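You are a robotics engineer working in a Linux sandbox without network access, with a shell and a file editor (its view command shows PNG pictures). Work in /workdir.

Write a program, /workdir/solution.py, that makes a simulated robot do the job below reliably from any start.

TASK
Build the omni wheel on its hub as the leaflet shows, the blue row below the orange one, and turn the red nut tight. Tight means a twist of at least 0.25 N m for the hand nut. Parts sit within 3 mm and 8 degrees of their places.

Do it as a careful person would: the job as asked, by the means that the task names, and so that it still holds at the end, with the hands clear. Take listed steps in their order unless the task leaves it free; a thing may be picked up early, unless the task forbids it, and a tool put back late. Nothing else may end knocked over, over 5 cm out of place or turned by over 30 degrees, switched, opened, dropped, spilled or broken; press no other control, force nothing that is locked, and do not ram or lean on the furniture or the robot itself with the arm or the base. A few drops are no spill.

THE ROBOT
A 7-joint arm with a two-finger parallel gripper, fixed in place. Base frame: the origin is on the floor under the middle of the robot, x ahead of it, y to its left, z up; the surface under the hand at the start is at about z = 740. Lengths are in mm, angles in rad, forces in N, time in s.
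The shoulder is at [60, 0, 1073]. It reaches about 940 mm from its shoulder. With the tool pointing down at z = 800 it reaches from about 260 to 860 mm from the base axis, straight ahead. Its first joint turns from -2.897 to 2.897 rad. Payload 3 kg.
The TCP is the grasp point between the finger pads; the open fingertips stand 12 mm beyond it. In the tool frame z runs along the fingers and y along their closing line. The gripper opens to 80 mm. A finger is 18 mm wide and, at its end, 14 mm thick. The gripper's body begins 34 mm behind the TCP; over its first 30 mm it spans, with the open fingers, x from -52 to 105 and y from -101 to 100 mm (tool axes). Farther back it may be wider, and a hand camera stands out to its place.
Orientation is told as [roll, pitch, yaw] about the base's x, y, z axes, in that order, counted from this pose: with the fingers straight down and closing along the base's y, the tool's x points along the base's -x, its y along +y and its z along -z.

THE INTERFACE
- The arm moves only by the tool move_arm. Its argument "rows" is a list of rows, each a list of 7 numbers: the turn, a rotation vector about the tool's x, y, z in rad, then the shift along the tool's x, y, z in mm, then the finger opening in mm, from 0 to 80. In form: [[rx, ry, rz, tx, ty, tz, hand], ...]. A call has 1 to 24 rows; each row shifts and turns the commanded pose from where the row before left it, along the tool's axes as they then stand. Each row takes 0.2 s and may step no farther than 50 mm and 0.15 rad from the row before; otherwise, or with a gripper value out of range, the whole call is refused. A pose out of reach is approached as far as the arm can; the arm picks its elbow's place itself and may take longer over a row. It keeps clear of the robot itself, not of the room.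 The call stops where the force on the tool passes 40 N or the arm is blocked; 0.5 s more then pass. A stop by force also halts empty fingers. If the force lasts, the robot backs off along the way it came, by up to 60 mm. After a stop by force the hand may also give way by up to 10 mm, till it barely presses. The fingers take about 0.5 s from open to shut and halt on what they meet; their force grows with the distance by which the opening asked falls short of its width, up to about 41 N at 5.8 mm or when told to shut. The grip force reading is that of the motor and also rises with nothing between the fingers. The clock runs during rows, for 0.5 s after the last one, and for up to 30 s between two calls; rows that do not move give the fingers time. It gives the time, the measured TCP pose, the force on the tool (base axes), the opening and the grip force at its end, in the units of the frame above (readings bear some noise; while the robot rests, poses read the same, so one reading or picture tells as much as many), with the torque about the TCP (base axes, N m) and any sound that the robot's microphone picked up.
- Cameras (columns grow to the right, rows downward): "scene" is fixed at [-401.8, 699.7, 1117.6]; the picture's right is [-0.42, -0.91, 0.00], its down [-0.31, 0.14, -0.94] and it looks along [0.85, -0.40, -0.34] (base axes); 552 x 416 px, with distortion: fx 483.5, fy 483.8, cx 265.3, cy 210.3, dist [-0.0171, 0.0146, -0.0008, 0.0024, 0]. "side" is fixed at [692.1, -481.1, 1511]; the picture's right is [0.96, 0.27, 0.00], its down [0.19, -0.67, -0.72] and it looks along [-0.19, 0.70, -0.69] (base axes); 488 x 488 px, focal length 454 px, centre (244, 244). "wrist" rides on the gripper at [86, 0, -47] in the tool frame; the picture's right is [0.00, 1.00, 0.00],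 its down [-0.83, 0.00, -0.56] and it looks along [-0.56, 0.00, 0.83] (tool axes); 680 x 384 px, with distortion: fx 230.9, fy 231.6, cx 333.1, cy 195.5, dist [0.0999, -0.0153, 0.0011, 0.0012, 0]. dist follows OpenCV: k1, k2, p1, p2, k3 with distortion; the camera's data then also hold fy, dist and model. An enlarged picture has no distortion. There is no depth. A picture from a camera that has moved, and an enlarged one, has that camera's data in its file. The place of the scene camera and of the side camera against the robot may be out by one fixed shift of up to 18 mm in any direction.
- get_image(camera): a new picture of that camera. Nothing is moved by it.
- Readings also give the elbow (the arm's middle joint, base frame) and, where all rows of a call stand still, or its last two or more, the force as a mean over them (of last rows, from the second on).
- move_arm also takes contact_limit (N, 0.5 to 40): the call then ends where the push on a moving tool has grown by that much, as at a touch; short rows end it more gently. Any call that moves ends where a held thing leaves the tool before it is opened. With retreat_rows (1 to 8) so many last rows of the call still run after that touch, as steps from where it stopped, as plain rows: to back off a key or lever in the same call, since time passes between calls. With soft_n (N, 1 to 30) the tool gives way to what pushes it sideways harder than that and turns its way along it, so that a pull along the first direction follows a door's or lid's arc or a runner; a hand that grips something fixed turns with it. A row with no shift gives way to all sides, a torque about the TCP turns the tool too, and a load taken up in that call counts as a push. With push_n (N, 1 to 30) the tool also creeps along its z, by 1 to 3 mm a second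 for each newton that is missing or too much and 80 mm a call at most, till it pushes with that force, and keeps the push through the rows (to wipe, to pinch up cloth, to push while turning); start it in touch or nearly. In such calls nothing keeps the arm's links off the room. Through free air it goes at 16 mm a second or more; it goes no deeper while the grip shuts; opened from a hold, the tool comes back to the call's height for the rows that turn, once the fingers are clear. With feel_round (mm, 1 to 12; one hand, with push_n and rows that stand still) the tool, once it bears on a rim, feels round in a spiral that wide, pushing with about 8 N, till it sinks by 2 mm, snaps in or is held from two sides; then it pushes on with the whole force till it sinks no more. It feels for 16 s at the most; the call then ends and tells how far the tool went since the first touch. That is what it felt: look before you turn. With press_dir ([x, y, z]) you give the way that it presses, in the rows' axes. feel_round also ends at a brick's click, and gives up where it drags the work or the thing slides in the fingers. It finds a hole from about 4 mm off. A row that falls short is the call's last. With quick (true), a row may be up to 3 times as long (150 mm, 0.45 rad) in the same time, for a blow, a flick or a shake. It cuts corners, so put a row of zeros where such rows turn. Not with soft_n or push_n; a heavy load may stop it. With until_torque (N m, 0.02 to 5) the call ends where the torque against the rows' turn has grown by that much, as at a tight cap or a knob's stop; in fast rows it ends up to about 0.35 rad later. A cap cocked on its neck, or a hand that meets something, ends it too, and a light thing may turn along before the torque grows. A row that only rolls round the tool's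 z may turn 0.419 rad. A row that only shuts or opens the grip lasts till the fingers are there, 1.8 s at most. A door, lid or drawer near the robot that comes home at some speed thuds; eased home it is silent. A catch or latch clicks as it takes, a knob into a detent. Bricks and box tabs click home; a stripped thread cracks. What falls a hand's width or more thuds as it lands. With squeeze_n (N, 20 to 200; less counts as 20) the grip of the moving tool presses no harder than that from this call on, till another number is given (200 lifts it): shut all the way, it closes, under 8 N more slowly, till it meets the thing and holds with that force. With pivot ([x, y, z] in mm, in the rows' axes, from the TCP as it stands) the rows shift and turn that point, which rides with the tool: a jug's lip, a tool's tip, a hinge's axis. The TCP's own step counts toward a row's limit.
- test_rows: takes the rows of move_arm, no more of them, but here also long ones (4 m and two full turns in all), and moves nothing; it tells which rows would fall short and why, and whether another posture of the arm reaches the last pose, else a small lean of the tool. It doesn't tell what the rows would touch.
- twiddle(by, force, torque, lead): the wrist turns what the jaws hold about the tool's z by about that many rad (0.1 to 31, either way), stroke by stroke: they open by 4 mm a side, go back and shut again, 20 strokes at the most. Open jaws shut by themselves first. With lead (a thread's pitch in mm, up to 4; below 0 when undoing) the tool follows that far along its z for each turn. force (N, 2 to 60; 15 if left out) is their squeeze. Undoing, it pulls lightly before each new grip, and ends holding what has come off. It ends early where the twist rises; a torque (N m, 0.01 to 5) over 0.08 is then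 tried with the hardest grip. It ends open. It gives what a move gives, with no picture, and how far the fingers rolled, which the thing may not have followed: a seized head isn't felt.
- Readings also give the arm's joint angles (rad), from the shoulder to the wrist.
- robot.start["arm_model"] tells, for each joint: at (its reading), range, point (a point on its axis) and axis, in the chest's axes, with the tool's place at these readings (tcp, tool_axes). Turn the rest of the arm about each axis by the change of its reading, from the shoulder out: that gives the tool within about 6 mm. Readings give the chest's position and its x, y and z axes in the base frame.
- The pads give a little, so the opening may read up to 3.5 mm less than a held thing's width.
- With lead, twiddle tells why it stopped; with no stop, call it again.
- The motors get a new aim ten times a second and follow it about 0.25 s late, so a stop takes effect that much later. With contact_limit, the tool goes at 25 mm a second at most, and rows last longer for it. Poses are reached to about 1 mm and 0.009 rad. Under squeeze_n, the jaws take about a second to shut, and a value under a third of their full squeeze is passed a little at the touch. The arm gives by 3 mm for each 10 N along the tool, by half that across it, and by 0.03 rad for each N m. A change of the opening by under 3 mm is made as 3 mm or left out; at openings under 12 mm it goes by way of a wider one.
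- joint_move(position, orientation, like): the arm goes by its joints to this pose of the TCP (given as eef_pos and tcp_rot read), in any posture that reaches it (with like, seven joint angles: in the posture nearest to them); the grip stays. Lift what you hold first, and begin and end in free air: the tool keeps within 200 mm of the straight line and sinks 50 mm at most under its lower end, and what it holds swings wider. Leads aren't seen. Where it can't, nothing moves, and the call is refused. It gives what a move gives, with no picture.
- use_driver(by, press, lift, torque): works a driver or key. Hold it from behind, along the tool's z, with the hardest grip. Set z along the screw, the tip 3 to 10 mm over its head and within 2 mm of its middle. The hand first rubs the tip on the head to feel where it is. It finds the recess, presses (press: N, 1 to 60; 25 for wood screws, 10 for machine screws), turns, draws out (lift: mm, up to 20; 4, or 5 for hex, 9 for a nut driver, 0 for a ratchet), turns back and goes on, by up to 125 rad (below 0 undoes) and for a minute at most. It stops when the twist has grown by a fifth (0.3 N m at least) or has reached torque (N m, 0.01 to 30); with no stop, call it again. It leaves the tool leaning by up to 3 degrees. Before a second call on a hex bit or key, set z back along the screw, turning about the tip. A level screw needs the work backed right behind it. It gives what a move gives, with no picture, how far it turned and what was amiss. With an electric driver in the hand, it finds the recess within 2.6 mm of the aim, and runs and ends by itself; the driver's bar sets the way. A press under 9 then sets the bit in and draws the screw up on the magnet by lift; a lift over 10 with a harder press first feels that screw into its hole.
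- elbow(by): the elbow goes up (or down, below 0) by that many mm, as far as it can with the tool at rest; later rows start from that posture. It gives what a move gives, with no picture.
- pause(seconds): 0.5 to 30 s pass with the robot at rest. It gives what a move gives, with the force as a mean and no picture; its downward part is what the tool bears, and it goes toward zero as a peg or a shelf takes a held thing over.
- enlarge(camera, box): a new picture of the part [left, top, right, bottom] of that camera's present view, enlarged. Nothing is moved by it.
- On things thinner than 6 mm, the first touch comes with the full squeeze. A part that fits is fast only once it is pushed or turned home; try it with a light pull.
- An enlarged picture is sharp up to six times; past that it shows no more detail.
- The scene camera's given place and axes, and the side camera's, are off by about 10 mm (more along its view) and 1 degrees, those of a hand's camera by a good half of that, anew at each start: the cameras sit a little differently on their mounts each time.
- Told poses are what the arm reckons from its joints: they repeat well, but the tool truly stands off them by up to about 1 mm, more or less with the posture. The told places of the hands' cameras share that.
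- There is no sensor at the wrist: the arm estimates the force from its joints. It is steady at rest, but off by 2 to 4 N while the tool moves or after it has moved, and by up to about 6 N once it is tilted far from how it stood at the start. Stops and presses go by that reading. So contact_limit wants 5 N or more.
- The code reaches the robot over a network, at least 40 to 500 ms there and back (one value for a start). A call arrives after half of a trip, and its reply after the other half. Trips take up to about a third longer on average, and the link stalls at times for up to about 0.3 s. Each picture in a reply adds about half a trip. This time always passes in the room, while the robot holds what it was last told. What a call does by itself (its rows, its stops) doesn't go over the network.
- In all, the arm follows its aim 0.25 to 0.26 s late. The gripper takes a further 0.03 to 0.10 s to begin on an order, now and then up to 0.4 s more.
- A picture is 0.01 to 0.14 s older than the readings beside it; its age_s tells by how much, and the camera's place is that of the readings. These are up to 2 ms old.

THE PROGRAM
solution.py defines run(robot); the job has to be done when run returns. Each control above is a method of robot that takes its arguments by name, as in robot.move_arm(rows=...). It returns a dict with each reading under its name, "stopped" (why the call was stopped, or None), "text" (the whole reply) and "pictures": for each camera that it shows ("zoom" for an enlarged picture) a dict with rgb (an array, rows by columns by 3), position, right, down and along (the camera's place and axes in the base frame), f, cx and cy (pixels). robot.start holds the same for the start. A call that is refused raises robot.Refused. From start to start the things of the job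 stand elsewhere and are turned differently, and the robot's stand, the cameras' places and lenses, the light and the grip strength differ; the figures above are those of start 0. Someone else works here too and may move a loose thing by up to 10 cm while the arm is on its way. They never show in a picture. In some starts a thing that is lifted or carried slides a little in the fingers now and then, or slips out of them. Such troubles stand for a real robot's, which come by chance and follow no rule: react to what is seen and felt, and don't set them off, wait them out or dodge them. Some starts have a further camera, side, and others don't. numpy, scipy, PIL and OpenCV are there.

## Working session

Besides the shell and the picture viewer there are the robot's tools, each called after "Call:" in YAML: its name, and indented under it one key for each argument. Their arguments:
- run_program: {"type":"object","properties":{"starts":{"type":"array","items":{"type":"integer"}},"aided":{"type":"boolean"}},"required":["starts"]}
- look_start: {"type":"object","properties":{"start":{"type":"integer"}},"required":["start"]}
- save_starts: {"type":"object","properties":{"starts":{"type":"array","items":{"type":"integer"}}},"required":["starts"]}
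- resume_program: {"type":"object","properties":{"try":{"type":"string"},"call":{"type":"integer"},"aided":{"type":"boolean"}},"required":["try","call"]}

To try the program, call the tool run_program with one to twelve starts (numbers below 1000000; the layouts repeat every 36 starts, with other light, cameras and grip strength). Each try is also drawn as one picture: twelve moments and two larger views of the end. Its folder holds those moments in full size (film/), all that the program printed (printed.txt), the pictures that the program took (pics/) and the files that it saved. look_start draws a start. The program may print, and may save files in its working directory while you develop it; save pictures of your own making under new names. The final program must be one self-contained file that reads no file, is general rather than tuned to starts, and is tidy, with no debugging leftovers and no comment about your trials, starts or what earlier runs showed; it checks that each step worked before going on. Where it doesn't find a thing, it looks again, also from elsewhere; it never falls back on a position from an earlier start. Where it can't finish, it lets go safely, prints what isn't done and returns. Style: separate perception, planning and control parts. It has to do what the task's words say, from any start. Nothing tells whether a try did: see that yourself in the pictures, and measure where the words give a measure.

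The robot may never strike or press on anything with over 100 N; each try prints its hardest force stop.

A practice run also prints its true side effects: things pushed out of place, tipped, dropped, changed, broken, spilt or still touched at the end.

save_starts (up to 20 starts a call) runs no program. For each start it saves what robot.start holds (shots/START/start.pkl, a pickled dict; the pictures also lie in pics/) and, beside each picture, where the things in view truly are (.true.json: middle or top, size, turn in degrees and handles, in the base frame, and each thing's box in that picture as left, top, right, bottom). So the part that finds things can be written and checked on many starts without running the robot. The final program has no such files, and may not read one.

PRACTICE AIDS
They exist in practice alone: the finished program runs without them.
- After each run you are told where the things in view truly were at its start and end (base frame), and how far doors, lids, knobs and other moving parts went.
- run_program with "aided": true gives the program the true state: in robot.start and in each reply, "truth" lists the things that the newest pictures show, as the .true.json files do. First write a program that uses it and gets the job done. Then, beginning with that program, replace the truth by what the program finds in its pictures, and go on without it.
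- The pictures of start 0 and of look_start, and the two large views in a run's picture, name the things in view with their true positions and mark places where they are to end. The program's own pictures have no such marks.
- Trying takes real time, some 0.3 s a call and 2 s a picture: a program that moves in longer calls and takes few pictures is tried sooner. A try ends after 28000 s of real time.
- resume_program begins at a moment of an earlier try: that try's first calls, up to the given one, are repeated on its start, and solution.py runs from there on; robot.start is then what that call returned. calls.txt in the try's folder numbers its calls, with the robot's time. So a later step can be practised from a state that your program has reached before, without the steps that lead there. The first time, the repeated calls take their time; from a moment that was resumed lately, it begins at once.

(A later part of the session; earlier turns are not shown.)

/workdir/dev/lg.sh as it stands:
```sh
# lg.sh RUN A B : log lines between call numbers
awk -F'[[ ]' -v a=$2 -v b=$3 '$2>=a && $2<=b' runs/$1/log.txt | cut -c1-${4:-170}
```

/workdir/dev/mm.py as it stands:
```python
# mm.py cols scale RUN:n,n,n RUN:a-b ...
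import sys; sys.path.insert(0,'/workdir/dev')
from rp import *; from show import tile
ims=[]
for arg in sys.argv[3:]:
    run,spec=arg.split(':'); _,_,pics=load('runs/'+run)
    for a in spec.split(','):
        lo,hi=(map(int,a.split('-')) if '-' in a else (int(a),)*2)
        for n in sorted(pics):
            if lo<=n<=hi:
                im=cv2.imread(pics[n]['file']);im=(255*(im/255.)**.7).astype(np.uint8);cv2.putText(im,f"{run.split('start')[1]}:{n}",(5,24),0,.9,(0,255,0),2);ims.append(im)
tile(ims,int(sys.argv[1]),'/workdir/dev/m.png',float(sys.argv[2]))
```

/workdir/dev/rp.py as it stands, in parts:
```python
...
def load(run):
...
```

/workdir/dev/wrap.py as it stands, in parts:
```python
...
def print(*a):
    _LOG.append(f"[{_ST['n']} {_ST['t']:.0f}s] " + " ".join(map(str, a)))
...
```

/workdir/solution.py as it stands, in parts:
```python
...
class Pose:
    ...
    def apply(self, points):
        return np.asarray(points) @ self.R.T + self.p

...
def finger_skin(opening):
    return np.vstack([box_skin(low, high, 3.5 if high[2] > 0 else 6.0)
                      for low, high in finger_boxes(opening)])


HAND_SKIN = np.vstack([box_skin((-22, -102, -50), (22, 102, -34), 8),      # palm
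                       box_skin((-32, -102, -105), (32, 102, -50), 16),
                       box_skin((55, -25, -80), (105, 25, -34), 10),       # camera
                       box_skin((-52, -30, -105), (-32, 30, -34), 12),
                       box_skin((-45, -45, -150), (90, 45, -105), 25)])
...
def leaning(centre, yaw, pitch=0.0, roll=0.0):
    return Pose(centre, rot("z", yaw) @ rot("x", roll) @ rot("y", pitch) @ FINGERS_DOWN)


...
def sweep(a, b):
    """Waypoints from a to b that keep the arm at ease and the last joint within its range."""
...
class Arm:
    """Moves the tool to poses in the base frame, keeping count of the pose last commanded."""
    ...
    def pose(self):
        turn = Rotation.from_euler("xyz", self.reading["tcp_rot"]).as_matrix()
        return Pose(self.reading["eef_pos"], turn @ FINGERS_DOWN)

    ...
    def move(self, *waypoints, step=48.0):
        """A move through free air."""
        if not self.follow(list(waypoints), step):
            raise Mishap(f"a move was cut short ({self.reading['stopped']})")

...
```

View /workdir/dev/m.png

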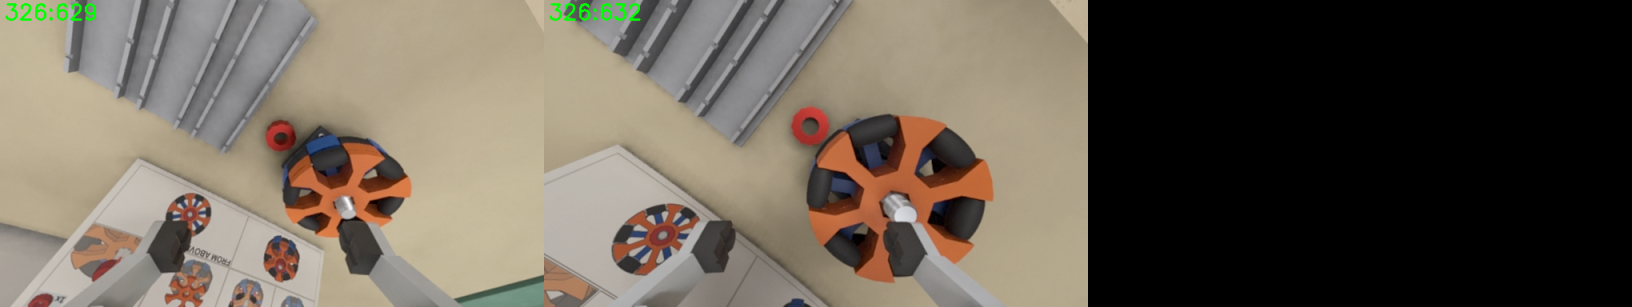

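```bash
cd /workdir && cat dev/an.py; sed -n 1,200p dev/src/1_model.py | sed -n 95,200p
```

```text
"""analysis helper: from an import *; V,log,pics,tb=views(run)"""
import sys,re; sys.path.insert(0,'/workdir/dev')
from rp import *; from show import tile
G=program(); globals().update({k:v for k,v in G.items() if not k.startswith('__') and k not in('print','run')})
np.set_printoptions(precision=2,suppress=True,linewidth=200)
def toolof(r): return Pose(r['eef_pos'],Rotation.from_euler('xyz',r['tcp_rot']).as_matrix()@FINGERS_DOWN)
def views(run):
    start,rec,pics=load(run);log=open(run+'/log.txt').read()
    cam=Camera(start['pictures']['wrist'],toolof(start))
    c=pickle.load(open(run+'/check.pkl','rb'));d=list(c.values())[-1]
    cam.error=Pose(*d['error']);cam.table_colour=d['colour']
    gaps={};n=0;g=80
    for name,k,r in rec:
        if isinstance(r,dict): n+=1;g=r.get('finger_gap',g);gaps[n]=g
    return (lambda n:View(cam,rgb(pics[n]),gaps[n])),log,pics,d['table']
    def inv(self):
        return Pose(-self.R.T @ self.p, self.R.T)

    def raised(self, height):
        return Pose(self.p + height * UP, self.R)

    def along(self, x=0.0, y=0.0, z=0.0):
        return self @ Pose((x, y, z))

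    def turned(self, axis, angle):
        return Pose(self.p, self.R @ rot(axis, angle))

    @property
    def yaw(self):
        return float(np.arctan2(self.R[1, 0], self.R[0, 0]))

    @property
    def tilt(self):
        return float(np.arccos(min(1.0, abs(self.R[2, 2]))))


def regular(count, radius, phase=0.0):
    angles = phase + np.arange(count) * 2 * np.pi / count
    return np.c_[np.cos(angles), np.sin(angles)] * np.reshape(radius, (-1, 1))


def hexagon(across_flats, phase=0.0):
    """A hexagon with a flat that faces the angle phase."""
    return regular(6, across_flats / np.sqrt(3), phase + SECTOR / 2)


def rectangle(half_x, half_y, y=0.0):
    return np.array([[1, -1], [1, 1], [-1, 1], [-1, -1]]) * [half_x, half_y] + [0.0, y]


def at_height(outline, z):
    return np.c_[outline, np.full(len(outline), z)]


def extrude(outline, bottom, top):
    return np.vstack([at_height(outline, bottom), at_height(outline, top)])


def turn_outline(outline, angle):
    return outline @ rot("z", angle)[:2, :2].T


def spoke_from_half(half):
    """Completes a spoke's outline by mirroring it about the spoke's axis, 30 degrees from x."""
    mirrored = turn_outline(np.array(half) * [1, -1], SECTOR)
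    return np.vstack([half, mirrored[::-1]])


def finger_boxes(opening):
    """The fingers' tips and roots as pairs of opposite corners, in the tool's frame."""
    boxes = []
    for side in (1, -1):
        for inner, outer, half, back, front in ((0, 14, 9, -10, 12), (2, 26, 10.5, -34, -10)):
            ys = sorted(side * (opening / 2 + y) for y in (inner, outer))
            boxes.append((np.array([-half, ys[0], back]), np.array([half, ys[1], front])))
    return boxes


class Solid:
    """A convex body, as the planes that bound it."""

    def __init__(self, corners, planes=None):
        self.corners = corners
        if planes is None:
            planes = np.unique(ConvexHull(corners).equations.round(4), axis=0)
        self.planes = planes
        self.low, self.high = corners.min(0), corners.max(0)

    def placed(self, pose):
        normals = self.planes[:, :3] @ pose.R.T
        return Solid(pose.apply(self.corners), np.c_[normals, self.planes[:, 3] - normals @ pose.p])

    def distance(self, points):
        """The least distance of the points from the body, below 0 inside; never too large."""
        return float((points @ self.planes[:, :3].T + self.planes[:, 3]).max(1).min())


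class Prism:
    """A thing with a flat top and upright sides, its origin in the middle of its underside.

    rings are the top's outlines, holes running clockwise; shade names the picture channel
    in which the top is brighter than what lies beside it. rest is the origin's height over what
    the thing lies on, and least_seen the number of outline points that a good fit needs.
    """

    def __init__(self, rings, height, shade, solids, period, wall=None, spacing=4.0):
        self.rings, self.height, self.shade, self.period = rings, height, shade, period
        self.solids = [Solid(corners) for corners in solids]
        self.wall = wall or height
        self.rest, self.least_seen, self.hole_phase = 0.0, 20, 0.0
        self.radius = max(np.linalg.norm(ring, axis=1).max() for ring in rings)
        points, tangents = [], []
        for ring in rings:
            for a, b in zip(ring, np.roll(ring, -1, 0)):
                count = max(1, int(round(np.linalg.norm(b - a) / spacing)))
                points += [a + (b - a) * (i + 0.5) / count for i in range(count)]
                tangents += [unit(b - a)] * count
        self.points = at_height(np.array(points), height)
        self.tangents = at_height(np.array(tangents), 0.0)
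        self.outward = np.cross(self.tangents, UP)
        self.cloud = np.vstack([self.points, self.points * [1, 1, 0]])
```

```bash
cd /workdir && sed -n 200,355p dev/src/1_model.py; cat dev/src/4_control.py
```

```text
        self.cloud = np.vstack([self.points, self.points * [1, 1, 0]])

    def contour(self, eye):
        """Edge points, tangents, outward normals, and how wide the side below each shows."""
        facing = (unit(eye - self.points) * self.outward).sum(1)
        return self.points, self.tangents, self.outward, self.wall * np.maximum(facing, 0)


class Barrel:
    """A roller, its origin in its middle and its axle along x."""

    shade, period, rest, height, radius = "dark", np.pi, ROLLER_RADIUS, 0.0, 25.0
    least_seen = 60

    def __init__(self):
        stations = np.linspace(-17.9, 17.9, 15)
        radii = ROLLER_RADIUS - 2.15 * (stations / 18) ** 2
        self.skin = self._revolve([-18.9, *stations, 18.9], [7.2, *radii, 7.2], 60)
        self.rings = [np.vstack([np.c_[stations, -radii], np.c_[stations, radii][::-1]])]
        body = self._revolve(stations[::7], radii[::7] + [1.3, 0.5, 1.3], 8)
        axle = self._revolve([-25, 25], [2, 2], 4)
        self.solids = [Solid(body), Solid(axle)]
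        self.cloud = np.vstack([self._revolve(stations, radii, 12), axle])

    @staticmethod
    def _revolve(stations, radii, count):
        return np.vstack([np.c_[np.full(count, s), regular(count, r)]
                          for s, r in zip(stations, radii)])

    def contour(self, eye, count=90):
        """The outline as it is seen from eye; see Prism.contour."""
        sight = unit(-eye)
        right = unit(np.cross(sight, [0.1, 0.99, 0.1] if abs(sight[1]) < 0.8 else UP))
        rays = self.skin - eye
        flat = np.c_[rays @ right, rays @ np.cross(sight, right)] / (rays @ sight)[:, None]
        order = cv2.convexHull((flat * 1000).astype(np.float32), returnPoints=False).ravel()
        order = np.r_[order, order[0]]
        run = np.r_[0, np.cumsum(np.linalg.norm(np.diff(flat[order], axis=0), axis=1))]
        marks = (np.arange(count) + 0.5) * run[-1] / count
        piece = np.searchsorted(run, marks) - 1
        a, b = self.skin[order[piece]], self.skin[order[piece + 1]]
        points = a + (b - a) * ((marks - run[piece]) / np.diff(run)[piece])[:, None]
        outward = unit(np.cross(b - a, points - eye))
        outward *= np.sign((outward * points).sum(1, keepdims=True))
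        return points, unit(b - a), outward, np.zeros(count)


class HeldBarrel(Barrel):
    """A roller in the fingers: its outline shows a little wider, and so does the end of its pin."""

    def contour(self, eye, count=90):
        ring = np.c_[np.zeros(24), regular(24, 1.0)]
        end = 2.0 * ring + [24.7 * np.sign(eye[0]), 0, 0]
        pin = end, np.cross(ring, [1, 0, 0]), -ring, np.zeros(24)
        points, *rest = (np.concatenate(pair) for pair in zip(super().contour(eye, count), pin))
        return 1.01 * points, *rest


def plate(colour, slotted):
    """A carrier or cover. Its x runs through a gap; at hole_phase its hole has a flat."""
    side = [(29.1, 9.1), (47.65, 19.95)]
    slot = [(62.65, 19.95), (62.65, 25.9), (67.45, 25.9), (67.45, 19.95)]
    rim = [(71.55, 19.95), (69.97, 25.85), (64.5, 37.1)]
    spoke = spoke_from_half(side + slot * slotted + rim)
    height, hole_phase = (13.6 if slotted else 8.6), (0.0 if colour == "blue" else SECTOR / 2)
    pieces = [hexagon(CORE_WIDTH)] + [turn_outline(spoke_from_half(half), k * SECTOR)
                                      for half in (side, side[1:] + rim) for k in range(6)]
    rings = [np.vstack([turn_outline(spoke, k * SECTOR) for k in range(6)]),
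             hexagon(24.5, hole_phase)[::-1]]
    shape = Prism(rings, height, colour, [extrude(p, 0, height) for p in pieces], SECTOR)
    shape.hole_phase = hole_phase
    return shape


ROLLER, HELD_ROLLER = Barrel(), HeldBarrel()
CARRIER = {colour: plate(colour, True) for colour in ("blue", "orange")}
COVER = {colour: plate(colour, False) for colour in ("blue", "orange")}
NUT = Prism([regular(72, 21.28 + 0.62 * np.cos(np.arange(72) * SECTOR)), regular(32, 10.6)[::-1]],
            16.0, "red", [extrude(regular(12, 22.0), 0, 16)], np.pi / 6)
HUB = Prism([hexagon(44.5)], 0.0, "bright",
            [extrude(hexagon(24.2), 0, HEX_LENGTH + 5), extrude(regular(10, 10.3), 0, SHAFT_LENGTH),
             extrude(regular(12, 33.0), -FLANGE_HEIGHT, 0)], SECTOR, wall=0.1, spacing=2.0)
BASE_FLOOR, RACK_FLOOR = 8.0, 4.0
HUB_BASE = Prism([rectangle(44.5, 59.5)], 6.0, "dark", [extrude(rectangle(45, 60), 0, BASE_FLOOR)],
                 np.pi)
RAIL_PLACES, RAIL_HEIGHT = (-90, -45, -22.5, 22.5, 45, 90), 17.4
RAILS = [rectangle(96, 2, y) for y in RAIL_PLACES]
RACK_TRAY = Prism([rectangle(100, 100)], RACK_FLOOR, "grey", [], np.pi)
RACK = Prism(RAILS, RAIL_HEIGHT, "bright", [extrude(rail, 0, RAIL_HEIGHT) for rail in RAILS]
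             + [extrude(*RACK_TRAY.rings, 0, RACK_FLOOR)], np.pi, RAIL_HEIGHT - RACK_FLOOR, 8.0)


@dataclass(eq=False)
class Thing:
    """Something that was seen: its shape, its pose and how well the two fit the picture."""
    shape: object
    pose: Pose
    quality: float = 0.0
    view: object = None

    def solids(self):
        return [solid.placed(self.pose) for solid in self.shape.solids]

    def cloud(self):
        return self.pose.apply(self.shape.cloud)

    def become(self, other):
        vars(self).update(vars(other))

    def is_under(self, point, margin=0.0):
        """Whether the point lies over the box that bounds the thing."""
        outside = np.abs(self.pose.inv().apply(point)) - self.shape.cloud.max(0)
        return bool(outside[:2].max() < margin)

    @property
    def range(self):
        """From how far it was seen."""
        return float(np.linalg.norm(self.pose.p - self.view.eye)) if self.view else 0.0


def roller_seat(carrier, slot):
    """The pose of a roller that lies in one of the carrier's six pairs of slots."""
    return carrier.pose.turned("z", slot * SECTOR) @ Pose(
        (SLOT_RADIUS, 0, carrier.shape.height - SLOT_SINK), rot("z", np.pi / 2))


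def best_of(things):
    return max(things, key=lambda thing: thing.quality, default=None)


def solids_of(things):
    return [solid for thing in things if thing is not None for solid in thing.solids()]


@dataclass
class Scene:
    """All that is known of the bench."""
    table: float = TABLE_GUESS
    leaflet: Solid = None
    rack: Thing = None
    base: Thing = None
    hub: Thing = None
    loose: list = field(default_factory=list)
    mounted: list = field(default_factory=list)
    landmarks: list = field(default_factory=list)   # points known to lie on the table
    taken: list = field(default_factory=list)       # spots where something unseen was felt

    def in_rack(self, point):
        return self.rack is not None and self.rack.is_under(point)

    def floor(self, point):
        """The height of the table, or of the rack or the hub's base on it, under the point."""
        for fixture, height, margin in ((self.rack, RACK_FLOOR, 0.0), (self.base, BASE_FLOOR, 4.0)):
            if fixture is not None and fixture.is_under(point, margin):
                return self.table + height
        return self.table


# ======================================================================================
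# Control: the arm, the fingers and the camera
# ======================================================================================

class Mishap(Exception):
    """A step went wrong in a way that another try may mend."""


class GiveUp(Exception):
    """The job can't be finished."""


class Arm:
    """Moves the tool to poses in the base frame, keeping count of the pose last commanded."""

    def __init__(self, robot):
        self.robot, self.reading = robot, robot.start
        self.aim, self.opening = self.pose, 80.0
        self.camera = Camera(robot.start["pictures"]["wrist"], self.pose)

    @property
    def pose(self):
        turn = Rotation.from_euler("xyz", self.reading["tcp_rot"]).as_matrix()
        return Pose(self.reading["eef_pos"], turn @ FINGERS_DOWN)

    @property
    def gap(self):
        return float(self.reading["finger_gap"])

    @property
    def torque(self):
        """The twist on the tool about the vertical."""
        return float(self.reading["moment"][2])

    @property
    def is_contorted(self):
        """Whether the wrist or the shoulder has flipped over, which costs much of the reach."""
        _, _, upper_arm, _, forearm, wrist, _ = self.reading["joint angles"]
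        return abs(upper_arm) > 2.0 or (abs(forearm) > 1.6 and wrist < 0)

    def _rows(self, poses):
        steps = [a.inv() @ b for a, b in zip([self.aim] + poses, poses)]
        return [np.r_[to_rotvec(step.R), step.p, self.opening].tolist() for step in steps]

    def _track(self, aim):
        """Takes the pose read for the one commanded, where they differ by more than noise."""
        pose = self.pose
        off = np.abs(pose.p - aim.p) > 0.75
        askew = np.linalg.norm(to_rotvec(pose.R @ aim.R.T)) > 0.011
        self.aim = Pose(np.where(off, pose.p, aim.p), pose.R if askew else aim.R)

    def can_follow(self, waypoints):
        try:
            return "fall short" not in self.robot.test_rows(rows=self._rows(waypoints))["text"]
        except self.robot.Refused:
            return False

    def follow(self, waypoints, step=48.0, **options):
        """Goes through the waypoints in straight lines. Gives whether it got to the last."""
        poses = [pose for a, b in zip([self.aim] + waypoints, waypoints)
                 for pose in between(a, b, step, 0.145)] + waypoints[-1:]
        for first in range(0, len(poses), 24):
            batch = poses[first:first + 24]
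            self.reading = self.robot.move_arm(rows=self._rows(batch), **options)
            if self.reading["stopped"] or np.linalg.norm(self.pose.p - batch[-1].p) > 12:
                self.aim = self.pose
                return False
            self.aim = batch[-1]
        self._track(self.aim)
        return True

    def move(self, *waypoints, step=48.0):
        """A move through free air."""
        if not self.follow(list(waypoints), step):
            raise Mishap(f"a move was cut short ({self.reading['stopped']})")

    def settle(self, pose, leeway=0.7):
        """A short move, repeated for what is left of it while the tool ends off the pose."""
        for _ in range(3):
            self.move(pose, step=15.0)
            self.aim = self.pose
            if flat_distance(self.aim.p, pose.p) < leeway:
                break

    def swing(self, path):
        """Goes through these joint angles, as far as the robot agrees to."""
        with contextlib.suppress(self.robot.Refused):
            for angles in path:
                pose = tool_by_joints(self.robot.start, angles)
                turn = Rotation.from_matrix(pose.R @ FINGERS_DOWN.T).as_euler("xyz")
                self.reading = self.robot.joint_move(
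                    position=pose.p.tolist(), orientation=turn.tolist(), like=angles.tolist())
        self.aim = self.pose

    def feel(self, pose, force=8.0):
        """A slow move that ends at a touch. Gives how far from the pose it ended."""
        self.follow([pose], 5.0, contact_limit=force)
        return float(np.linalg.norm(self.pose.p - pose.p))

    def press(self, force):
        """Creeps along the tool till it pushes with this force. Gives whether it came to rest."""
        for _ in range(5):
            before = self.pose.p
            self.reading = self.robot.move_arm(rows=self._rows([self.aim] * 10), push_n=force)
            self.aim = self.pose
            if np.linalg.norm(self.pose.p - before) < 0.25:
                return True
        return False

    def feel_round(self, width, force):
        """Feels round on a rim for the way in, and pushes on till the tool sinks no more."""
        self.reading = self.robot.move_arm(rows=self._rows([self.aim] * 10), push_n=force,
                                           feel_round=width)
        self.aim = self.pose

    def fingers(self, opening):
        self.opening = float(np.clip(opening, 0, 80))
        self.reading = self.robot.move_arm(rows=self._rows([self.aim] * 2))

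    def spin(self, turn, torque):
        """Turns what is between the fingers, stroke by stroke. Gives whether the twist rose."""
        self.reading = self.robot.twiddle(by=turn, torque=torque, lead=0.01)
        self.aim, self.opening = self.pose, self.gap
        return bool(self.reading["stopped"])

    def twist(self, turn, torque):
        """One slow stroke about the tool's z. Gives whether the twist rose to the torque."""
        stroke = between(self.aim, self.aim.turned("z", turn), 1.0, turn / 23)
        self.follow(stroke, until_torque=torque)
        return "torque" in (self.reading["stopped"] or "")

    def look(self):
        picture = self.robot.get_image(camera="wrist")["pictures"]["wrist"]
        return View(self.camera, picture, self.gap)

    def zoom(self, points):
        """An enlarged picture of the points."""
        box = self.camera.box_around(self.pose, points)
        if box is None:
            return self.look()
        picture = self.robot.enlarge(camera="wrist", box=box)["pictures"]["zoom"]
        return View(self.camera, picture, self.gap)
```

```bash
cd /workdir && cat dev/rp.py | head -80; cat > dev/t_326.py <<'E'
from an import *
import pickle
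c=pickle.load(open('runs/029_start326/check.pkl','rb'))
print(list(c.keys())[-12:])
for k in list(c.keys())[-3:]:
    d=c[k]; print(k,{a:(type(b)) for a,b in d.items()})
    print(d['fix']); print(d['loose'])
E
python dev/t_326.py; grep -n "nut" runs/029_start326/log.txt | tail
```

```text
"""helpers: load a run's record, replay it offline"""
import pickle,glob,cv2,numpy as np,sys,os
def load(run):
    start,rec=pickle.load(open(run+'/rec.pkl','rb'))
    files=[f for f in sorted(glob.glob(run+'/pics/*.png'),key=lambda f:int(os.path.basename(f).split('_')[0])) if not os.path.basename(f).startswith('000_')]
    count=sum(len(r.get('pictures',{})) for _,_,r in rec if isinstance(r,dict))
    it=iter(files[len(files)-count:]);pics={}
    for name,k,r in rec:
        if isinstance(r,dict):
            for c,p in r.get('pictures',{}).items():
                p['file']=next(it);pics[p['n']]=p
    return start,rec,pics
def rgb(p):
    if 'rgb' not in p: p['rgb']=cv2.imread(p['file'])[...,::-1].copy()
    return p
class Stop(BaseException): pass
class Fake:
    class Refused(Exception): pass
    def __init__(s,run,until=1e9,loose=False):
        s.start,s.rec,s.pics=load(run);s.i=0;s.until=until;s.loose=loose
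    def __getattr__(s,name):
        def call(**k):
            if s.i>=min(len(s.rec),s.until): raise Stop()
            n,kk,r=s.rec[s.i];s.i+=1
            if n!=name: print('DIVERGED at',s.i,n,name);raise Stop()
            if isinstance(r,str): raise s.Refused(r)
            for p in r.get('pictures',{}).values(): rgb(p)
            return r
        return call
def program(run=None):
    G={'REPLAY':1,'__name__':'__main__'}
    src=open(run+'/solution.py').read() if run else ''.join(open(f).read() for f in sorted(glob.glob('/workdir/dev/src/*.py')))+open('/workdir/dev/wrap.py').read()
    exec(compile(src,'sol','exec'),G);return G
def replay(run,until=1e9,G=None):
    """returns (G, bench, assembly) as they stand after call number until"""
    G=G or program(run);keep={}
    old=G['Assembly'].__init__
    def init(s,b): old(s,b);keep['a']=s
    G['Assembly'].__init__=init
    f=Fake(run,until)
    try: G['run'](f)
    except Stop: pass
    G['FAKE']=f
    return G,keep['a'].bench,keep['a']
def draw(G,view,things,im=None,col=(0,255,0)):
    im=view.picture['rgb'][...,::-1].copy() if im is None else im
    for t in things:
        _,px,*_=G['trace'](t.shape,t.pose,view)
        for u in px: cv2.circle(im,tuple(int(v) for v in (u*16).round()),14,col,-1,cv2.LINE_AA,4)
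    return im
if __name__=='__main__':
    # rp.py run cols scale n1 n2 ... | a-b : montage of the pictures by call number
    sys.path.insert(0,'/workdir/dev');from show import tile
    _,_,pics=load(sys.argv[1]);ims=[]
    for a in sys.argv[4:]:
        lo,hi=(map(int,a.split('-')) if '-' in a else (int(a),)*2)
        for n in sorted(pics):
            if lo<=n<=hi:
                im=cv2.imread(pics[n]['file']);cv2.putText(im,str(n),(5,24),0,.9,(0,255,0),2);ims.append(im)
    tile(ims,int(sys.argv[2]),'/workdir/dev/m.png',float(sys.argv[3]))
[62, 110, 138, 275, 312, 340, 564, 611]
340 {'step': <class 'int'>, 'error': <class 'tuple'>, 'colour': <class 'numpy.ndarray'>, 'table': <class 'numpy.float64'>, 'leaflet': <class 'numpy.ndarray'>, 'fix': <class 'list'>, 'loose': <class 'list'>, 'mounted': <class 'list'>, 'landmarks': <class 'list'>, 'plates': <class 'list'>, 'row': <class 'dict'>}
[('rack', array([589.35, 257.22, 741.14]), array([[ 0.7 , -0.71,  0.  ],
       [ 0.71,  0.7 , -0.  ],
       [ 0.  ,  0.  ,  1.  ]]), 0.7673267326732673), ('base', array([434.97, 449.11, 741.1 ]), array([[ 0.76, -0.65,  0.  ],
       [ 0.65,  0.76,  0.  ],
       [ 0.  ,  0.  ,  1.  ]]), 0.9608057141304016), ('hub', array([434.97, 449.11, 774.99]), array([[ 0.97, -0.26,  0.  ],
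       [ 0.26,  0.97,  0.  ],
       [ 0.  ,  0.  ,  1.  ]]), 0.9743589743589743)]
[('roller', array([608.65,  71.55, 751.97]), array([[ 0.98, -0.18,  0.01],
       [ 0.18,  0.98,  0.  ],
       [-0.01,  0.  ,  1.  ]]), 0.9666666666666667), ('roller', array([773.73,  82.85, 751.98]), array([[ 1.  ,  0.02,  0.01],
       [-0.02,  1.  , -0.  ],
       [-0.01, -0.  ,  1.  ]]), 0.9888888888888889), ('roller', array([533.28, 213.37, 755.98]), array([[ 0.57, -0.82,  0.  ],
       [ 0.82,  0.57,  0.  ],
       [-0.  ,  0.  ,  1.  ]]), 0.8444444444444444), ('roller', array([693.19, 269.7 , 755.98]), array([[ 0.46, -0.89,  0.01],
       [ 0.89,  0.46,  0.01],
       [-0.01,  0.  ,  1.  ]]), 0.9333333333333333), ('nut', array([724.46, 158.79, 741.03]), array([[ 1.  ,  0.08,  0.  ],
       [-0.08,  1.  ,  0.  ],
       [-0.  , -0.  ,  1.  ]]), 0.6511627906976745), ('roller', array([783.3 , 323.77, 752.  ]), array([[-0.77, -0.64,  0.  ],
       [ 0.64, -0.77, -0.  ],
       [ 0.  ,  0.  ,  1.  ]]), 0.7666666666666667), ('orangeCover', array([199.9 , 820.07, 740.6 ]), array([[ 0.99, -0.1 , -0.  ],
       [ 0.1 ,  0.99,  0.  ],
       [ 0.  , -0.  ,  1.  ]]), 0.9090909090909091), ('roller', array([466.81, 231.34, 751.99]), array([[ 0.47, -0.88, -0.  ],
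       [ 0.88,  0.47, -0.  ],
       [ 0.  ,  0.  ,  1.  ]]), 0.9111111111111111)]
564 {'step': <class 'int'>, 'error': <class 'tuple'>, 'colour': <class 'numpy.ndarray'>, 'table': <class 'numpy.float64'>, 'leaflet': <class 'numpy.ndarray'>, 'fix': <class 'list'>, 'loose': <class 'list'>, 'mounted': <class 'list'>, 'landmarks': <class 'list'>, 'plates': <class 'list'>, 'row': <class 'dict'>}
[('rack', array([591.39, 258.58, 741.1 ]), array([[ 0.71, -0.71,  0.  ],
       [ 0.71,  0.71, -0.  ],
       [-0.  ,  0.  ,  1.  ]]), 0.7482517482517482), ('base', array([434.97, 449.11, 741.1 ]), array([[ 0.76, -0.65,  0.  ],
       [ 0.65,  0.76,  0.  ],
       [ 0.  ,  0.  ,  1.  ]]), 0.9608057141304016), ('hub', array([434.97, 449.11, 774.99]), array([[ 0.97, -0.26,  0.  ],
       [ 0.26,  0.97,  0.  ],
       [ 0.  ,  0.  ,  1.  ]]), 0.9743589743589743)]
[('nut', array([726.74, 159.75, 740.46]), array([[ 0.96, -0.29, -0.03],
       [ 0.29,  0.95, -0.08],
       [ 0.05,  0.07,  1.  ]]), 0.6705882352941176), ('orangeCover', array([199.9 , 820.07, 740.6 ]), array([[ 0.99, -0.1 , -0.  ],
       [ 0.1 ,  0.99,  0.  ],
       [ 0.  , -0.  ,  1.  ]]), 0.9090909090909091)]
611 {'step': <class 'int'>, 'error': <class 'tuple'>, 'colour': <class 'numpy.ndarray'>, 'table': <class 'numpy.float64'>, 'leaflet': <class 'numpy.ndarray'>, 'fix': <class 'list'>, 'loose': <class 'list'>, 'mounted': <class 'list'>, 'landmarks': <class 'list'>, 'plates': <class 'list'>, 'row': <class 'dict'>}
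[('rack', array([591.39, 258.58, 741.1 ]), array([[ 0.71, -0.71,  0.  ],
       [ 0.71,  0.71, -0.  ],
       [-0.  ,  0.  ,  1.  ]]), 0.7482517482517482), ('base', array([434.97, 449.11, 741.1 ]), array([[ 0.76, -0.65,  0.  ],
       [ 0.65,  0.76,  0.  ],
       [ 0.  ,  0.  ,  1.  ]]), 0.9608057141304016), ('hub', array([434.97, 449.11, 774.99]), array([[ 0.97, -0.26,  0.  ],
       [ 0.26,  0.97,  0.  ],
       [ 0.  ,  0.  ,  1.  ]]), 0.9743589743589743)]
[('nut', array([726.74, 159.75, 740.46]), array([[ 0.96, -0.29, -0.03],
       [ 0.29,  0.95, -0.08],
       [ 0.05,  0.07,  1.  ]]), 0.6705882352941176)]
22:[110 177s] stock orangeCarrier [351. 618. 741.] 0.87; roller [569. 118. 752.] 0.96; roller [498. 144. 752.] 0.99; roller [609.  71. 752.] 0.97; roller [775.  82. 752.] 1.00; roller [534. 214. 756.] 0.92; roller [409. 203. 752.] 0.94; roller [360. 284. 752.] 1.00; roller [693. 271. 756.] 0.96; nut [724. 159. 741.] 0.65; blueCover [ 34. 678. 741.] 0.96; blueCarrier [215. 469. 741.] 0.95; roller [783. 324. 752.] 0.77; orangeCover [200. 820. 741.] 0.91; roller [200. 618. 752.] 0.99; roller [468. 230. 752.] 0.76; roller [299. 358. 752.] 0.97
237:[611 766s] STEP 8 the red nut cpu 99
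238:[617 773s]  measured nut [726.3 159.1 741.3] yaw 16.7 tilt 0.1 q 0.85
258:[928 1164s] Stopped at the red nut: it went wrong too often.
259:[928 1164s] Not done: the red nut.
```

```bash
cd /workdir && grep -n "Trying\|gone\|MISS\|NOPINS\|UNWIND\|set down\|picked" runs/029_start330/log.txt | cut -c1-170 | tail -40
```

```text
66:[254 321s]  picked final=True gap 19.9 open 34 tilt 10 hand [-1.   0.   5.9] yaw 180
76:[276 341s]  picked final=True gap 20.2 open 34 tilt 0 hand [0. 0. 6.] yaw 180
86:[299 363s]  picked final=True gap 20.2 open 34 tilt 2 hand [0. 0. 6.] yaw -0
105:[327 397s]  picked final=True gap 57.1 open 74 tilt 0 hand [ 0.   0.  14.5] yaw -90
116:[354 426s] Trying again: a move was cut short (stopped in row 4: the held thing left the tool; the commanded pose is now the measured one).
119:[369 439s]  picked final=True gap 57.5 open 74 tilt 0 hand [ 0.  0. 16.] yaw -150
129:[396 469s]  picked final=True gap 19.5 open 34 tilt 12 hand [1.5 1.2 8.3] yaw -1
139:[418 492s]  picked final=True gap 20.2 open 34 tilt 3 hand [0. 0. 6.] yaw 180
143:[426 499s]   MISS dz -2.8 q 0.91 kin [-0.4 -0.9  7.6]
146:[434 505s]   MISS dz -2.9 q 0.76 kin [-1.2 -0.5  6.8]
155:[456 528s]  picked final=True gap 20.2 open 34 tilt 0 hand [0. 0. 6.] yaw 180
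158:[459 530s] Trying again: a move was cut short (stopped in row 11: the held thing left the tool; the commanded pose is now the measured one).
169:[480 552s]  picked final=True gap 19.9 open 34 tilt 0 hand [0. 0. 6.] yaw 180
179:[504 577s]  picked final=True gap 20.2 open 34 tilt 0 hand [0. 0. 6.] yaw 180
183:[511 584s]   MISS dz -2.5 q 0.84 kin [ 0.8 -0.4  7.4]
186:[518 589s]   MISS dz -2.3 q 0.89 kin [ 1.1 -0.   7.8]
195:[541 612s]  picked final=True gap 20.2 open 34 tilt 0 hand [0. 0. 6.] yaw 180
203:[562 645s] UNWIND [0.571, -0.3, 0.0, 2.3, 0.0, 1.14, -2.798]
204:[562 645s] Trying again: there is no clear way.
213:[579 675s] UNWIND [0.571, -0.3, 0.005, 2.297, 0.002, 1.145, -0.761]
214:[579 675s] Trying again: there is no clear way.
223:[591 689s]  gone
224:[666 797s] UNWIND [0.567, -0.297, 0.01, 2.297, 0.0, 1.143, -0.873]
225:[666 797s] Trying again: there is no clear way.
234:[683 826s] UNWIND [0.578, -0.304, 0.0, 2.302, 0.0, 1.138, -0.789]
235:[683 826s] Trying again: there is no clear way.
244:[765 929s] UNWIND [0.574, -0.302, 0.002, 2.3, 0.002, 1.141, -0.806]
245:[765 929s] Trying again: there is no clear way.
254:[782 958s] UNWIND [0.583, -0.3, -0.005, 2.299, -0.002, 1.141, -0.782]
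255:[782 958s] Trying again: there is no clear way.
264:[864 1064s] UNWIND [0.565, -0.3, 0.009, 2.302, 0.003, 1.138, -0.791]
265:[864 1064s] Trying again: there is no clear way.
274:[881 1093s] UNWIND [0.569, -0.3, 0.002, 2.3, 0.005, 1.14, -0.799]
275:[881 1093s] Trying again: there is no clear way.
284:[963 1198s] UNWIND [0.572, -0.304, 0.003, 2.304, 0.003, 1.138, -0.815]
285:[963 1198s] Trying again: there is no clear way.
294:[980 1227s] UNWIND [0.581, -0.302, -0.003, 2.3, -0.005, 1.141, -0.778]
295:[980 1227s] Trying again: there is no clear way.
304:[1062 1332s] UNWIND [0.569, -0.3, 0.005, 2.3, 0.003, 1.141, -0.787]
305:[1062 1332s] Trying again: there is no clear way.
```

```bash
cd /workdir && sh dev/lg.sh 029_start330 454 592 260 | cut -c1-260 | grep -v "held \[" | head -60; sh dev/lg.sh 029_start330 100 112 900 | grep stock
```

```text
[454 525s]   feel short 1.1 [767.6  89.5 757.1] [-1.5, 0.1, 2.5]
[456 528s]  picked final=True gap 20.2 open 34 tilt 0 hand [0. 0. 6.] yaw 180
[459 530s]   stop: stopped in row 11: the held thing left the tool; the commanded pose is now the measured on [571.8, 320.4, 876.1] [0.6, 1.1, 1.2] 0.0
[459 530s] Trying again: a move was cut short (stopped in row 11: the held thing left the tool; the commanded pose is now the measured one).
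[469 538s] ONHUB orangeCarrier [540.9 413.7 798. ] yaw 43.7 tilt 0.2 q 0.84 dz -0.0 dyaw 0.1
[469 538s] SEAT 0 True off [ 0.1  0.1 -0. ] axle 0.0 q 0.68
[469 538s] SEAT 1 True off [-0.2 -0.2 -0. ] axle -0.1 q 0.67
[469 538s] SEAT 2 False off [ 0.2  2.5 -0. ] axle -4.3 q 0.14
[469 538s] SEAT 3 False off [ 0.5  0.5 -0. ] axle -2.0 q 0.17
[469 538s] SEAT 4 False off [-0.6  2.3  0. ] axle -0.5 q 0.14
[469 538s] SEAT 5 False off [-1.   0.9 -0. ] axle -3.0 q 0.14
[469 538s] strays 
[475 546s]  measured roller [674.9  37.7 751.7] yaw 53.6 tilt 0.4 q 0.88
[478 550s]   feel short 0.7 [675.1  37.6 758.4] [1.6, -0.7, 2.5]
[480 552s]  picked final=True gap 19.9 open 34 tilt 0 hand [0. 0. 6.] yaw 180
[484 556s]   carrier [541.1 413.3 798. ] 43.60 q 0.85
[490 562s]   in dz 0.1 q 0.85 kin [ 0.1 -0.1  6.6]
[491 563s]   feel short 0.4 [478.1 430.5 819.5] [0.9, 0.3, 2.4]
[493 565s]  released roller [478.6 431.5 812.2] yaw 73.4 tilt 0.2 q 0.00
[494 565s]   carrier [541.1 413.2 798.1] 44.23 q 0.88
[500 571s]  measured roller [738.8 -12.9 751.8] yaw 4.5 tilt 0.3 q 0.74
[502 574s]   feel short 0.7 [738.2 -12.8 757.6] [-0.7, 0.0, 4.0]
[504 577s]  picked final=True gap 20.2 open 34 tilt 0 hand [0. 0. 6.] yaw 180
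[508 582s]   carrier [541.1 413.1 798.3] 44.25 q 0.83
[511 584s]   MISS dz -2.5 q 0.84 kin [ 0.8 -0.4  7.4]
[515 587s]   carrier [541.2 413.2 798.2] 44.58 q 0.84
[518 589s]   MISS dz -2.3 q 0.89 kin [ 1.1 -0.   7.8]
[522 592s]   carrier [541.4 413.6 798.1] 44.27 q 0.79
[527 597s]   in dz -0.1 q 0.80 kin [-0.6 -0.4  6.5]
[528 598s]   feel short 0.7 [494.6 367.6 818.8] [0.7, 0.8, 1.2]
[530 600s]  released roller [494.2 368.2 812.6] yaw 134.3 tilt 0.2 q 0.00
[531 600s]   carrier [541.5 413.5 798.3] 44.27 q 0.86
[537 606s]  measured roller [845.4  28.1 751.8] yaw 83.4 tilt 0.2 q 0.77
[539 609s]   feel short 0.8 [845.1  28.2 757.1] [1.9, 1.2, 2.4]
[541 612s]  picked final=True gap 20.2 open 34 tilt 0 hand [0. 0. 6.] yaw 180
[545 616s]   carrier [541.6 413.9 798.2] 44.32 q 0.80
[550 621s]   in dz -0.2 q 0.81 kin [-0.4  0.3  4.3]
[551 622s]   feel short 0.9 [559.2 351.1 819. ] [-0.3, -0.2, 4.5]
[553 624s]  released roller [558.  350.9 813.1] yaw -166.0 tilt 0.6 q 0.00
[554 624s]   carrier [541.5 414.  798. ] 45.27 q 0.84
[562 645s] UNWIND [0.571, -0.3, 0.0, 2.3, 0.0, 1.14, -2.798]
[562 645s] Trying again: there is no clear way.
[571 653s] ONHUB orangeCarrier [541.1 414.  798.1] yaw 45.3 tilt 0.2 q 0.77 dz 0.1 dyaw 0.0
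[571 653s] SEAT 0 True off [ 0.5 -0.1 -0. ] axle 0.5 q 0.70
[571 653s] SEAT 1 True off [-0.9 -0.2 -0. ] axle -0.1 q 0.74
[571 653s] SEAT 2 True off [ 0.6 -0.3 -0. ] axle 0.0 q 0.72
[571 653s] SEAT 3 True off [ 0.4 -0.4 -0. ] axle 0.2 q 0.57
[571 653s] SEAT 4 True off [ 0.5 -0.2 -0. ] axle 0.3 q 0.57
[571 653s] SEAT 5 False off [-0.9  0.7 -0. ] axle -8.1 q 0.18
[571 653s] strays 
[579 675s] UNWIND [0.571, -0.3, 0.005, 2.297, 0.002, 1.145, -0.761]
[579 675s] Trying again: there is no clear way.
[588 682s] ONHUB orangeCarrier [540.9 413.9 798.1] yaw 45.3 tilt 0.1 q 0.78 dz 0.1 dyaw 0.0
[588 682s] SEAT 0 True off [ 0.5 -0.3 -0. ] axle 0.4 q 0.76
[588 682s] SEAT 1 True off [-1.  -0.4 -0. ] axle -0.3 q 0.80
[588 682s] SEAT 2 True off [ 0.5 -0.3 -0. ] axle 0.0 q 0.68
[588 682s] SEAT 3 True off [ 0.4 -0.3 -0. ] axle 0.4 q 0.56
[588 682s] SEAT 4 True off [ 0.6 -0.2  0. ] axle 0.4 q 0.57
[588 682s] SEAT 5 False off [-0.8  1.3 -0. ] axle -4.6 q 0.17
[588 682s] strays 
```

```bash
cd /workdir && python dev/mm.py 3 0.8 029_start330:460-466,555-580
```

```text
(no output)
```

View /workdir/dev/m.png

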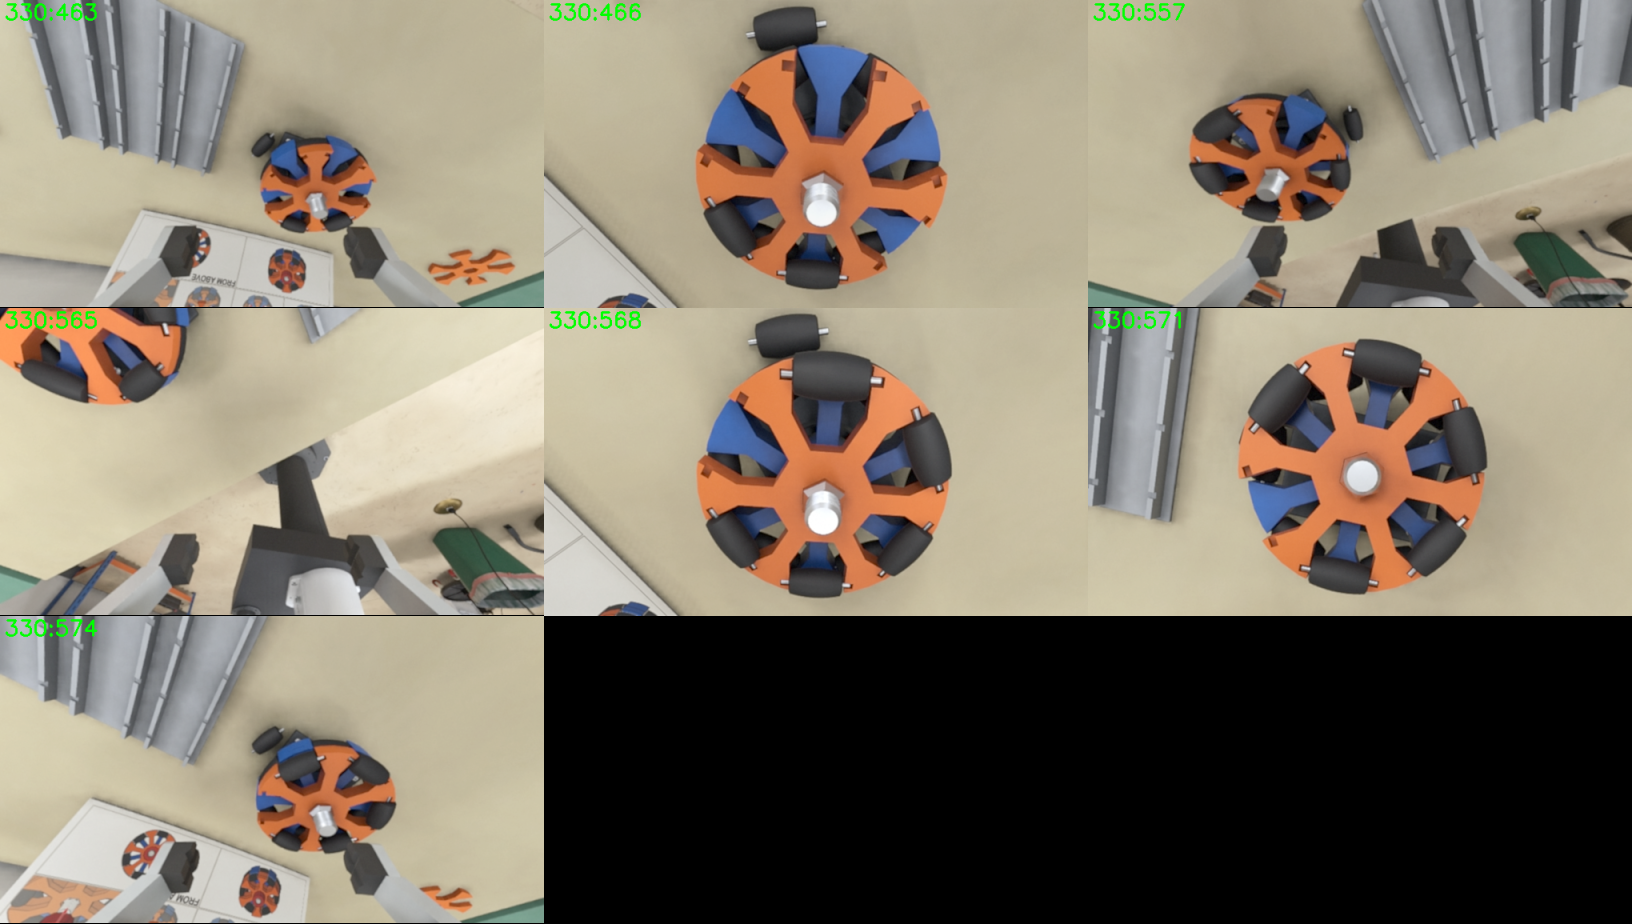

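```bash
cd /workdir && cat dev/build.sh; cat dev/xstock.py; sed -n 1,45p dev/src/1_model.py; python - <<'E'
import json
d=json.load(open('start0/pics/000_scene.json'));print(d.keys())
E
ls shots/0/ shots/0/pics 2>/dev/null; python - <<'E'
import json,glob
for f in glob.glob('/workdir/shots/0/pics/*side*.true.json')+glob.glob('/workdir/shots/0/*side*.true.json'):
    d=json.load(open(f))
    for t in (d if isinstance(d,list) else d.get('things',d)): print(t if not isinstance(t,dict) else {k:t[k] for k in list(t)[:3]})
E
```

```text
#!/bin/sh
cd /workdir
if [ "$1" = final ]; then cat dev/src/*.py > solution.py; else cat dev/src/*.py dev/wrap.py > solution.py; fi
python -m pyflakes solution.py 2>/dev/null; python -c "import ast;ast.parse(open('solution.py').read())"

def _stocktest(a):
    b, sc = a.bench, a.scene
    b.search(a.has_all_parts, standing(sc.hub.pose, sc.table).p)
_old_steps = _steps
_steps = lambda a: _old_steps(a)[:1] + [("stock", lambda: _stocktest(a)), ("end", lambda: None)]
"""Builds the omni wheel on its hub in the leaflet's order and turns the nut tight.

Blue carrier, six rollers, blue cover, orange carrier, six rollers, orange cover, red nut.
The file has five parts: the models of the things, perception, planning, control, and the job.
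Lengths are in mm, angles in rad, and poses in the base frame unless said otherwise.
"""
import contextlib
import copy
import functools
import heapq
import itertools
from dataclasses import dataclass, field, replace

import cv2
import numpy as np
from scipy.optimize import least_squares
from scipy.spatial import ConvexHull, QhullError
from scipy.spatial.transform import Rotation

# ======================================================================================
# Models: geometry, and the shapes of the things
# ======================================================================================

UP = np.array([0.0, 0.0, 1.0])
FINGERS_DOWN = np.diag([-1.0, 1.0, -1.0])
SECTOR = np.pi / 3
DEG = np.pi / 180

TABLE_GUESS = 740.0
PLATE_RADIUS = 74.4
CORE_WIDTH = 58.2                  # across the flats between a plate's spokes
NECK_RADIUS, NECK_WIDTH = 40.5, 13.5
SLOT_RADIUS, SLOT_SINK = 65.0, 2.7  # a seated roller's axis: from the hub, below the carrier's top
ROLLER_RADIUS = 10.9
FLANGE_HEIGHT = 34.0               # over the table
HEX_LENGTH, SHAFT_LENGTH = 40.5, 63.3  # over the flange
ROW_GAP = 1.0                      # between the blue cover and the orange carrier
TIGHT = 0.25                       # the nut's least twist, in N m
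LEAFLET_WIDTH, LEAFLET_HEIGHT = 420.0, 285.0

SHOULDER = np.array([60.0, 0.0, 1073.0])
UPPER_ARM, FOREARM, WRIST_BACK, WRIST_OFFSET = 326.6, 392.8, 207.0, 88.0


def rot(axis, angle):
dict_keys(['position', 'right', 'down', 'along', 'f', 'cx', 'cy', 'fy', 'dist', 'model', 'age_s'])
shots/0/:
pics
start.pkl

shots/0/pics:
000_scene.json
000_scene.png
000_scene.true.json
000_side.json
000_side.png
000_side.true.json
000_wrist.json
000_wrist.png
000_wrist.true.json
{'name': 'slotted carrier', 'centre': [269.0, 333.0, 747.0], 'size': [143.0, 149.0, 14.0]}
{'name': 'wheel roller', 'centre': [589.0, 236.0, 751.0], 'size': [50.0, 21.0, 21.0]}
{'name': 'wheel roller', 'centre': [366.0, 241.0, 751.0], 'size': [50.0, 21.0, 21.0]}
{'name': 'wheel roller', 'centre': [602.0, 150.0, 755.0], 'size': [50.0, 21.0, 21.0]}
{'name': 'wheel roller', 'centre': [614.0, 421.0, 751.0], 'size': [50.0, 21.0, 21.0]}
{'name': 'wheel roller', 'centre': [899.0, 87.0, 751.0], 'size': [50.0, 21.0, 21.0]}
{'name': 'wheel roller', 'centre': [438.0, 225.0, 751.0], 'size': [50.0, 21.0, 21.0]}
{'name': 'plain cover', 'centre': [181.0, 559.0, 744.0], 'size': [143.0, 149.0, 9.0]}
{'name': 'slotted carrier', 'centre': [398.0, 482.0, 747.0], 'size': [149.0, 143.0, 14.0]}
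{'name': 'wheel roller', 'centre': [372.0, 173.0, 751.0], 'size': [50.0, 21.0, 21.0]}
{'name': 'wheel roller', 'centre': [515.0, 26.0, 751.0], 'size': [50.0, 21.0, 21.0]}
{'name': 'wheel roller', 'centre': [632.0, -81.0, 751.0], 'size': [50.0, 21.0, 21.0]}
{'name': 'wheel roller', 'centre': [490.0, 83.0, 751.0], 'size': [50.0, 21.0, 21.0]}
{'name': 'wheel roller', 'centre': [808.0, 233.0, 751.0], 'size': [50.0, 21.0, 21.0]}
{'name': 'wheel roller', 'centre': [854.0, 13.0, 751.0], 'size': [50.0, 21.0, 21.0]}
{'name': 'plain cover', 'centre': [384.0, 723.0, 744.0], 'size': [149.0, 143.0, 9.0]}
```

```bash
cd /workdir && cat > dev/xhand.py <<'E'

def run(robot):
    import cv2
    arm = Arm(robot)
    sc = robot.start["pictures"]["scene"]
    def shot(name):
        d = arm.pose.p + [0, 0, 50] - np.array(sc["position"])
        u = sc["cx"] + sc["f"] * d @ sc["right"] / (d @ sc["along"]); v = sc["cy"] + sc["f"] * d @ sc["down"] / (d @ sc["along"])
        p = robot.enlarge(camera="scene", box=[int(u-80), int(v-70), int(u+80), int(v+70)])["pictures"]["zoom"]
        im = p["rgb"][..., ::-1].copy()
        def px(P):
            d = P - np.array(p["position"]); z = d @ np.array(p["along"])
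            return np.c_[p["cx"] + p["f"] * (d @ np.array(p["right"])) / z, p["cy"] + p["f"] * (d @ np.array(p["down"])) / z]
        cv2.imwrite(f"h_{name}_raw.png", im)
        for u in px(arm.pose.apply(np.vstack([HAND_SKIN, finger_skin(80)]))): cv2.circle(im, tuple(int(x) for x in u), 1, (0, 0, 255), -1)
        cv2.imwrite(f"h_{name}.png", im)
    P = np.array([200., 450, 1080])
    b = np.arctan2(P[1] - sc["position"][1], P[0] - sc["position"][0])
    for name, yaw in (("side", b + np.pi / 2), ("front", b + np.pi), ("obl", b + 0.75 * np.pi)):
        arm.move(*sweep(arm.aim, leaning(P, yaw)))
        shot(name)
E
cat dev/src/*.py dev/xhand.py > solution.py
```

```text
(no output)
```

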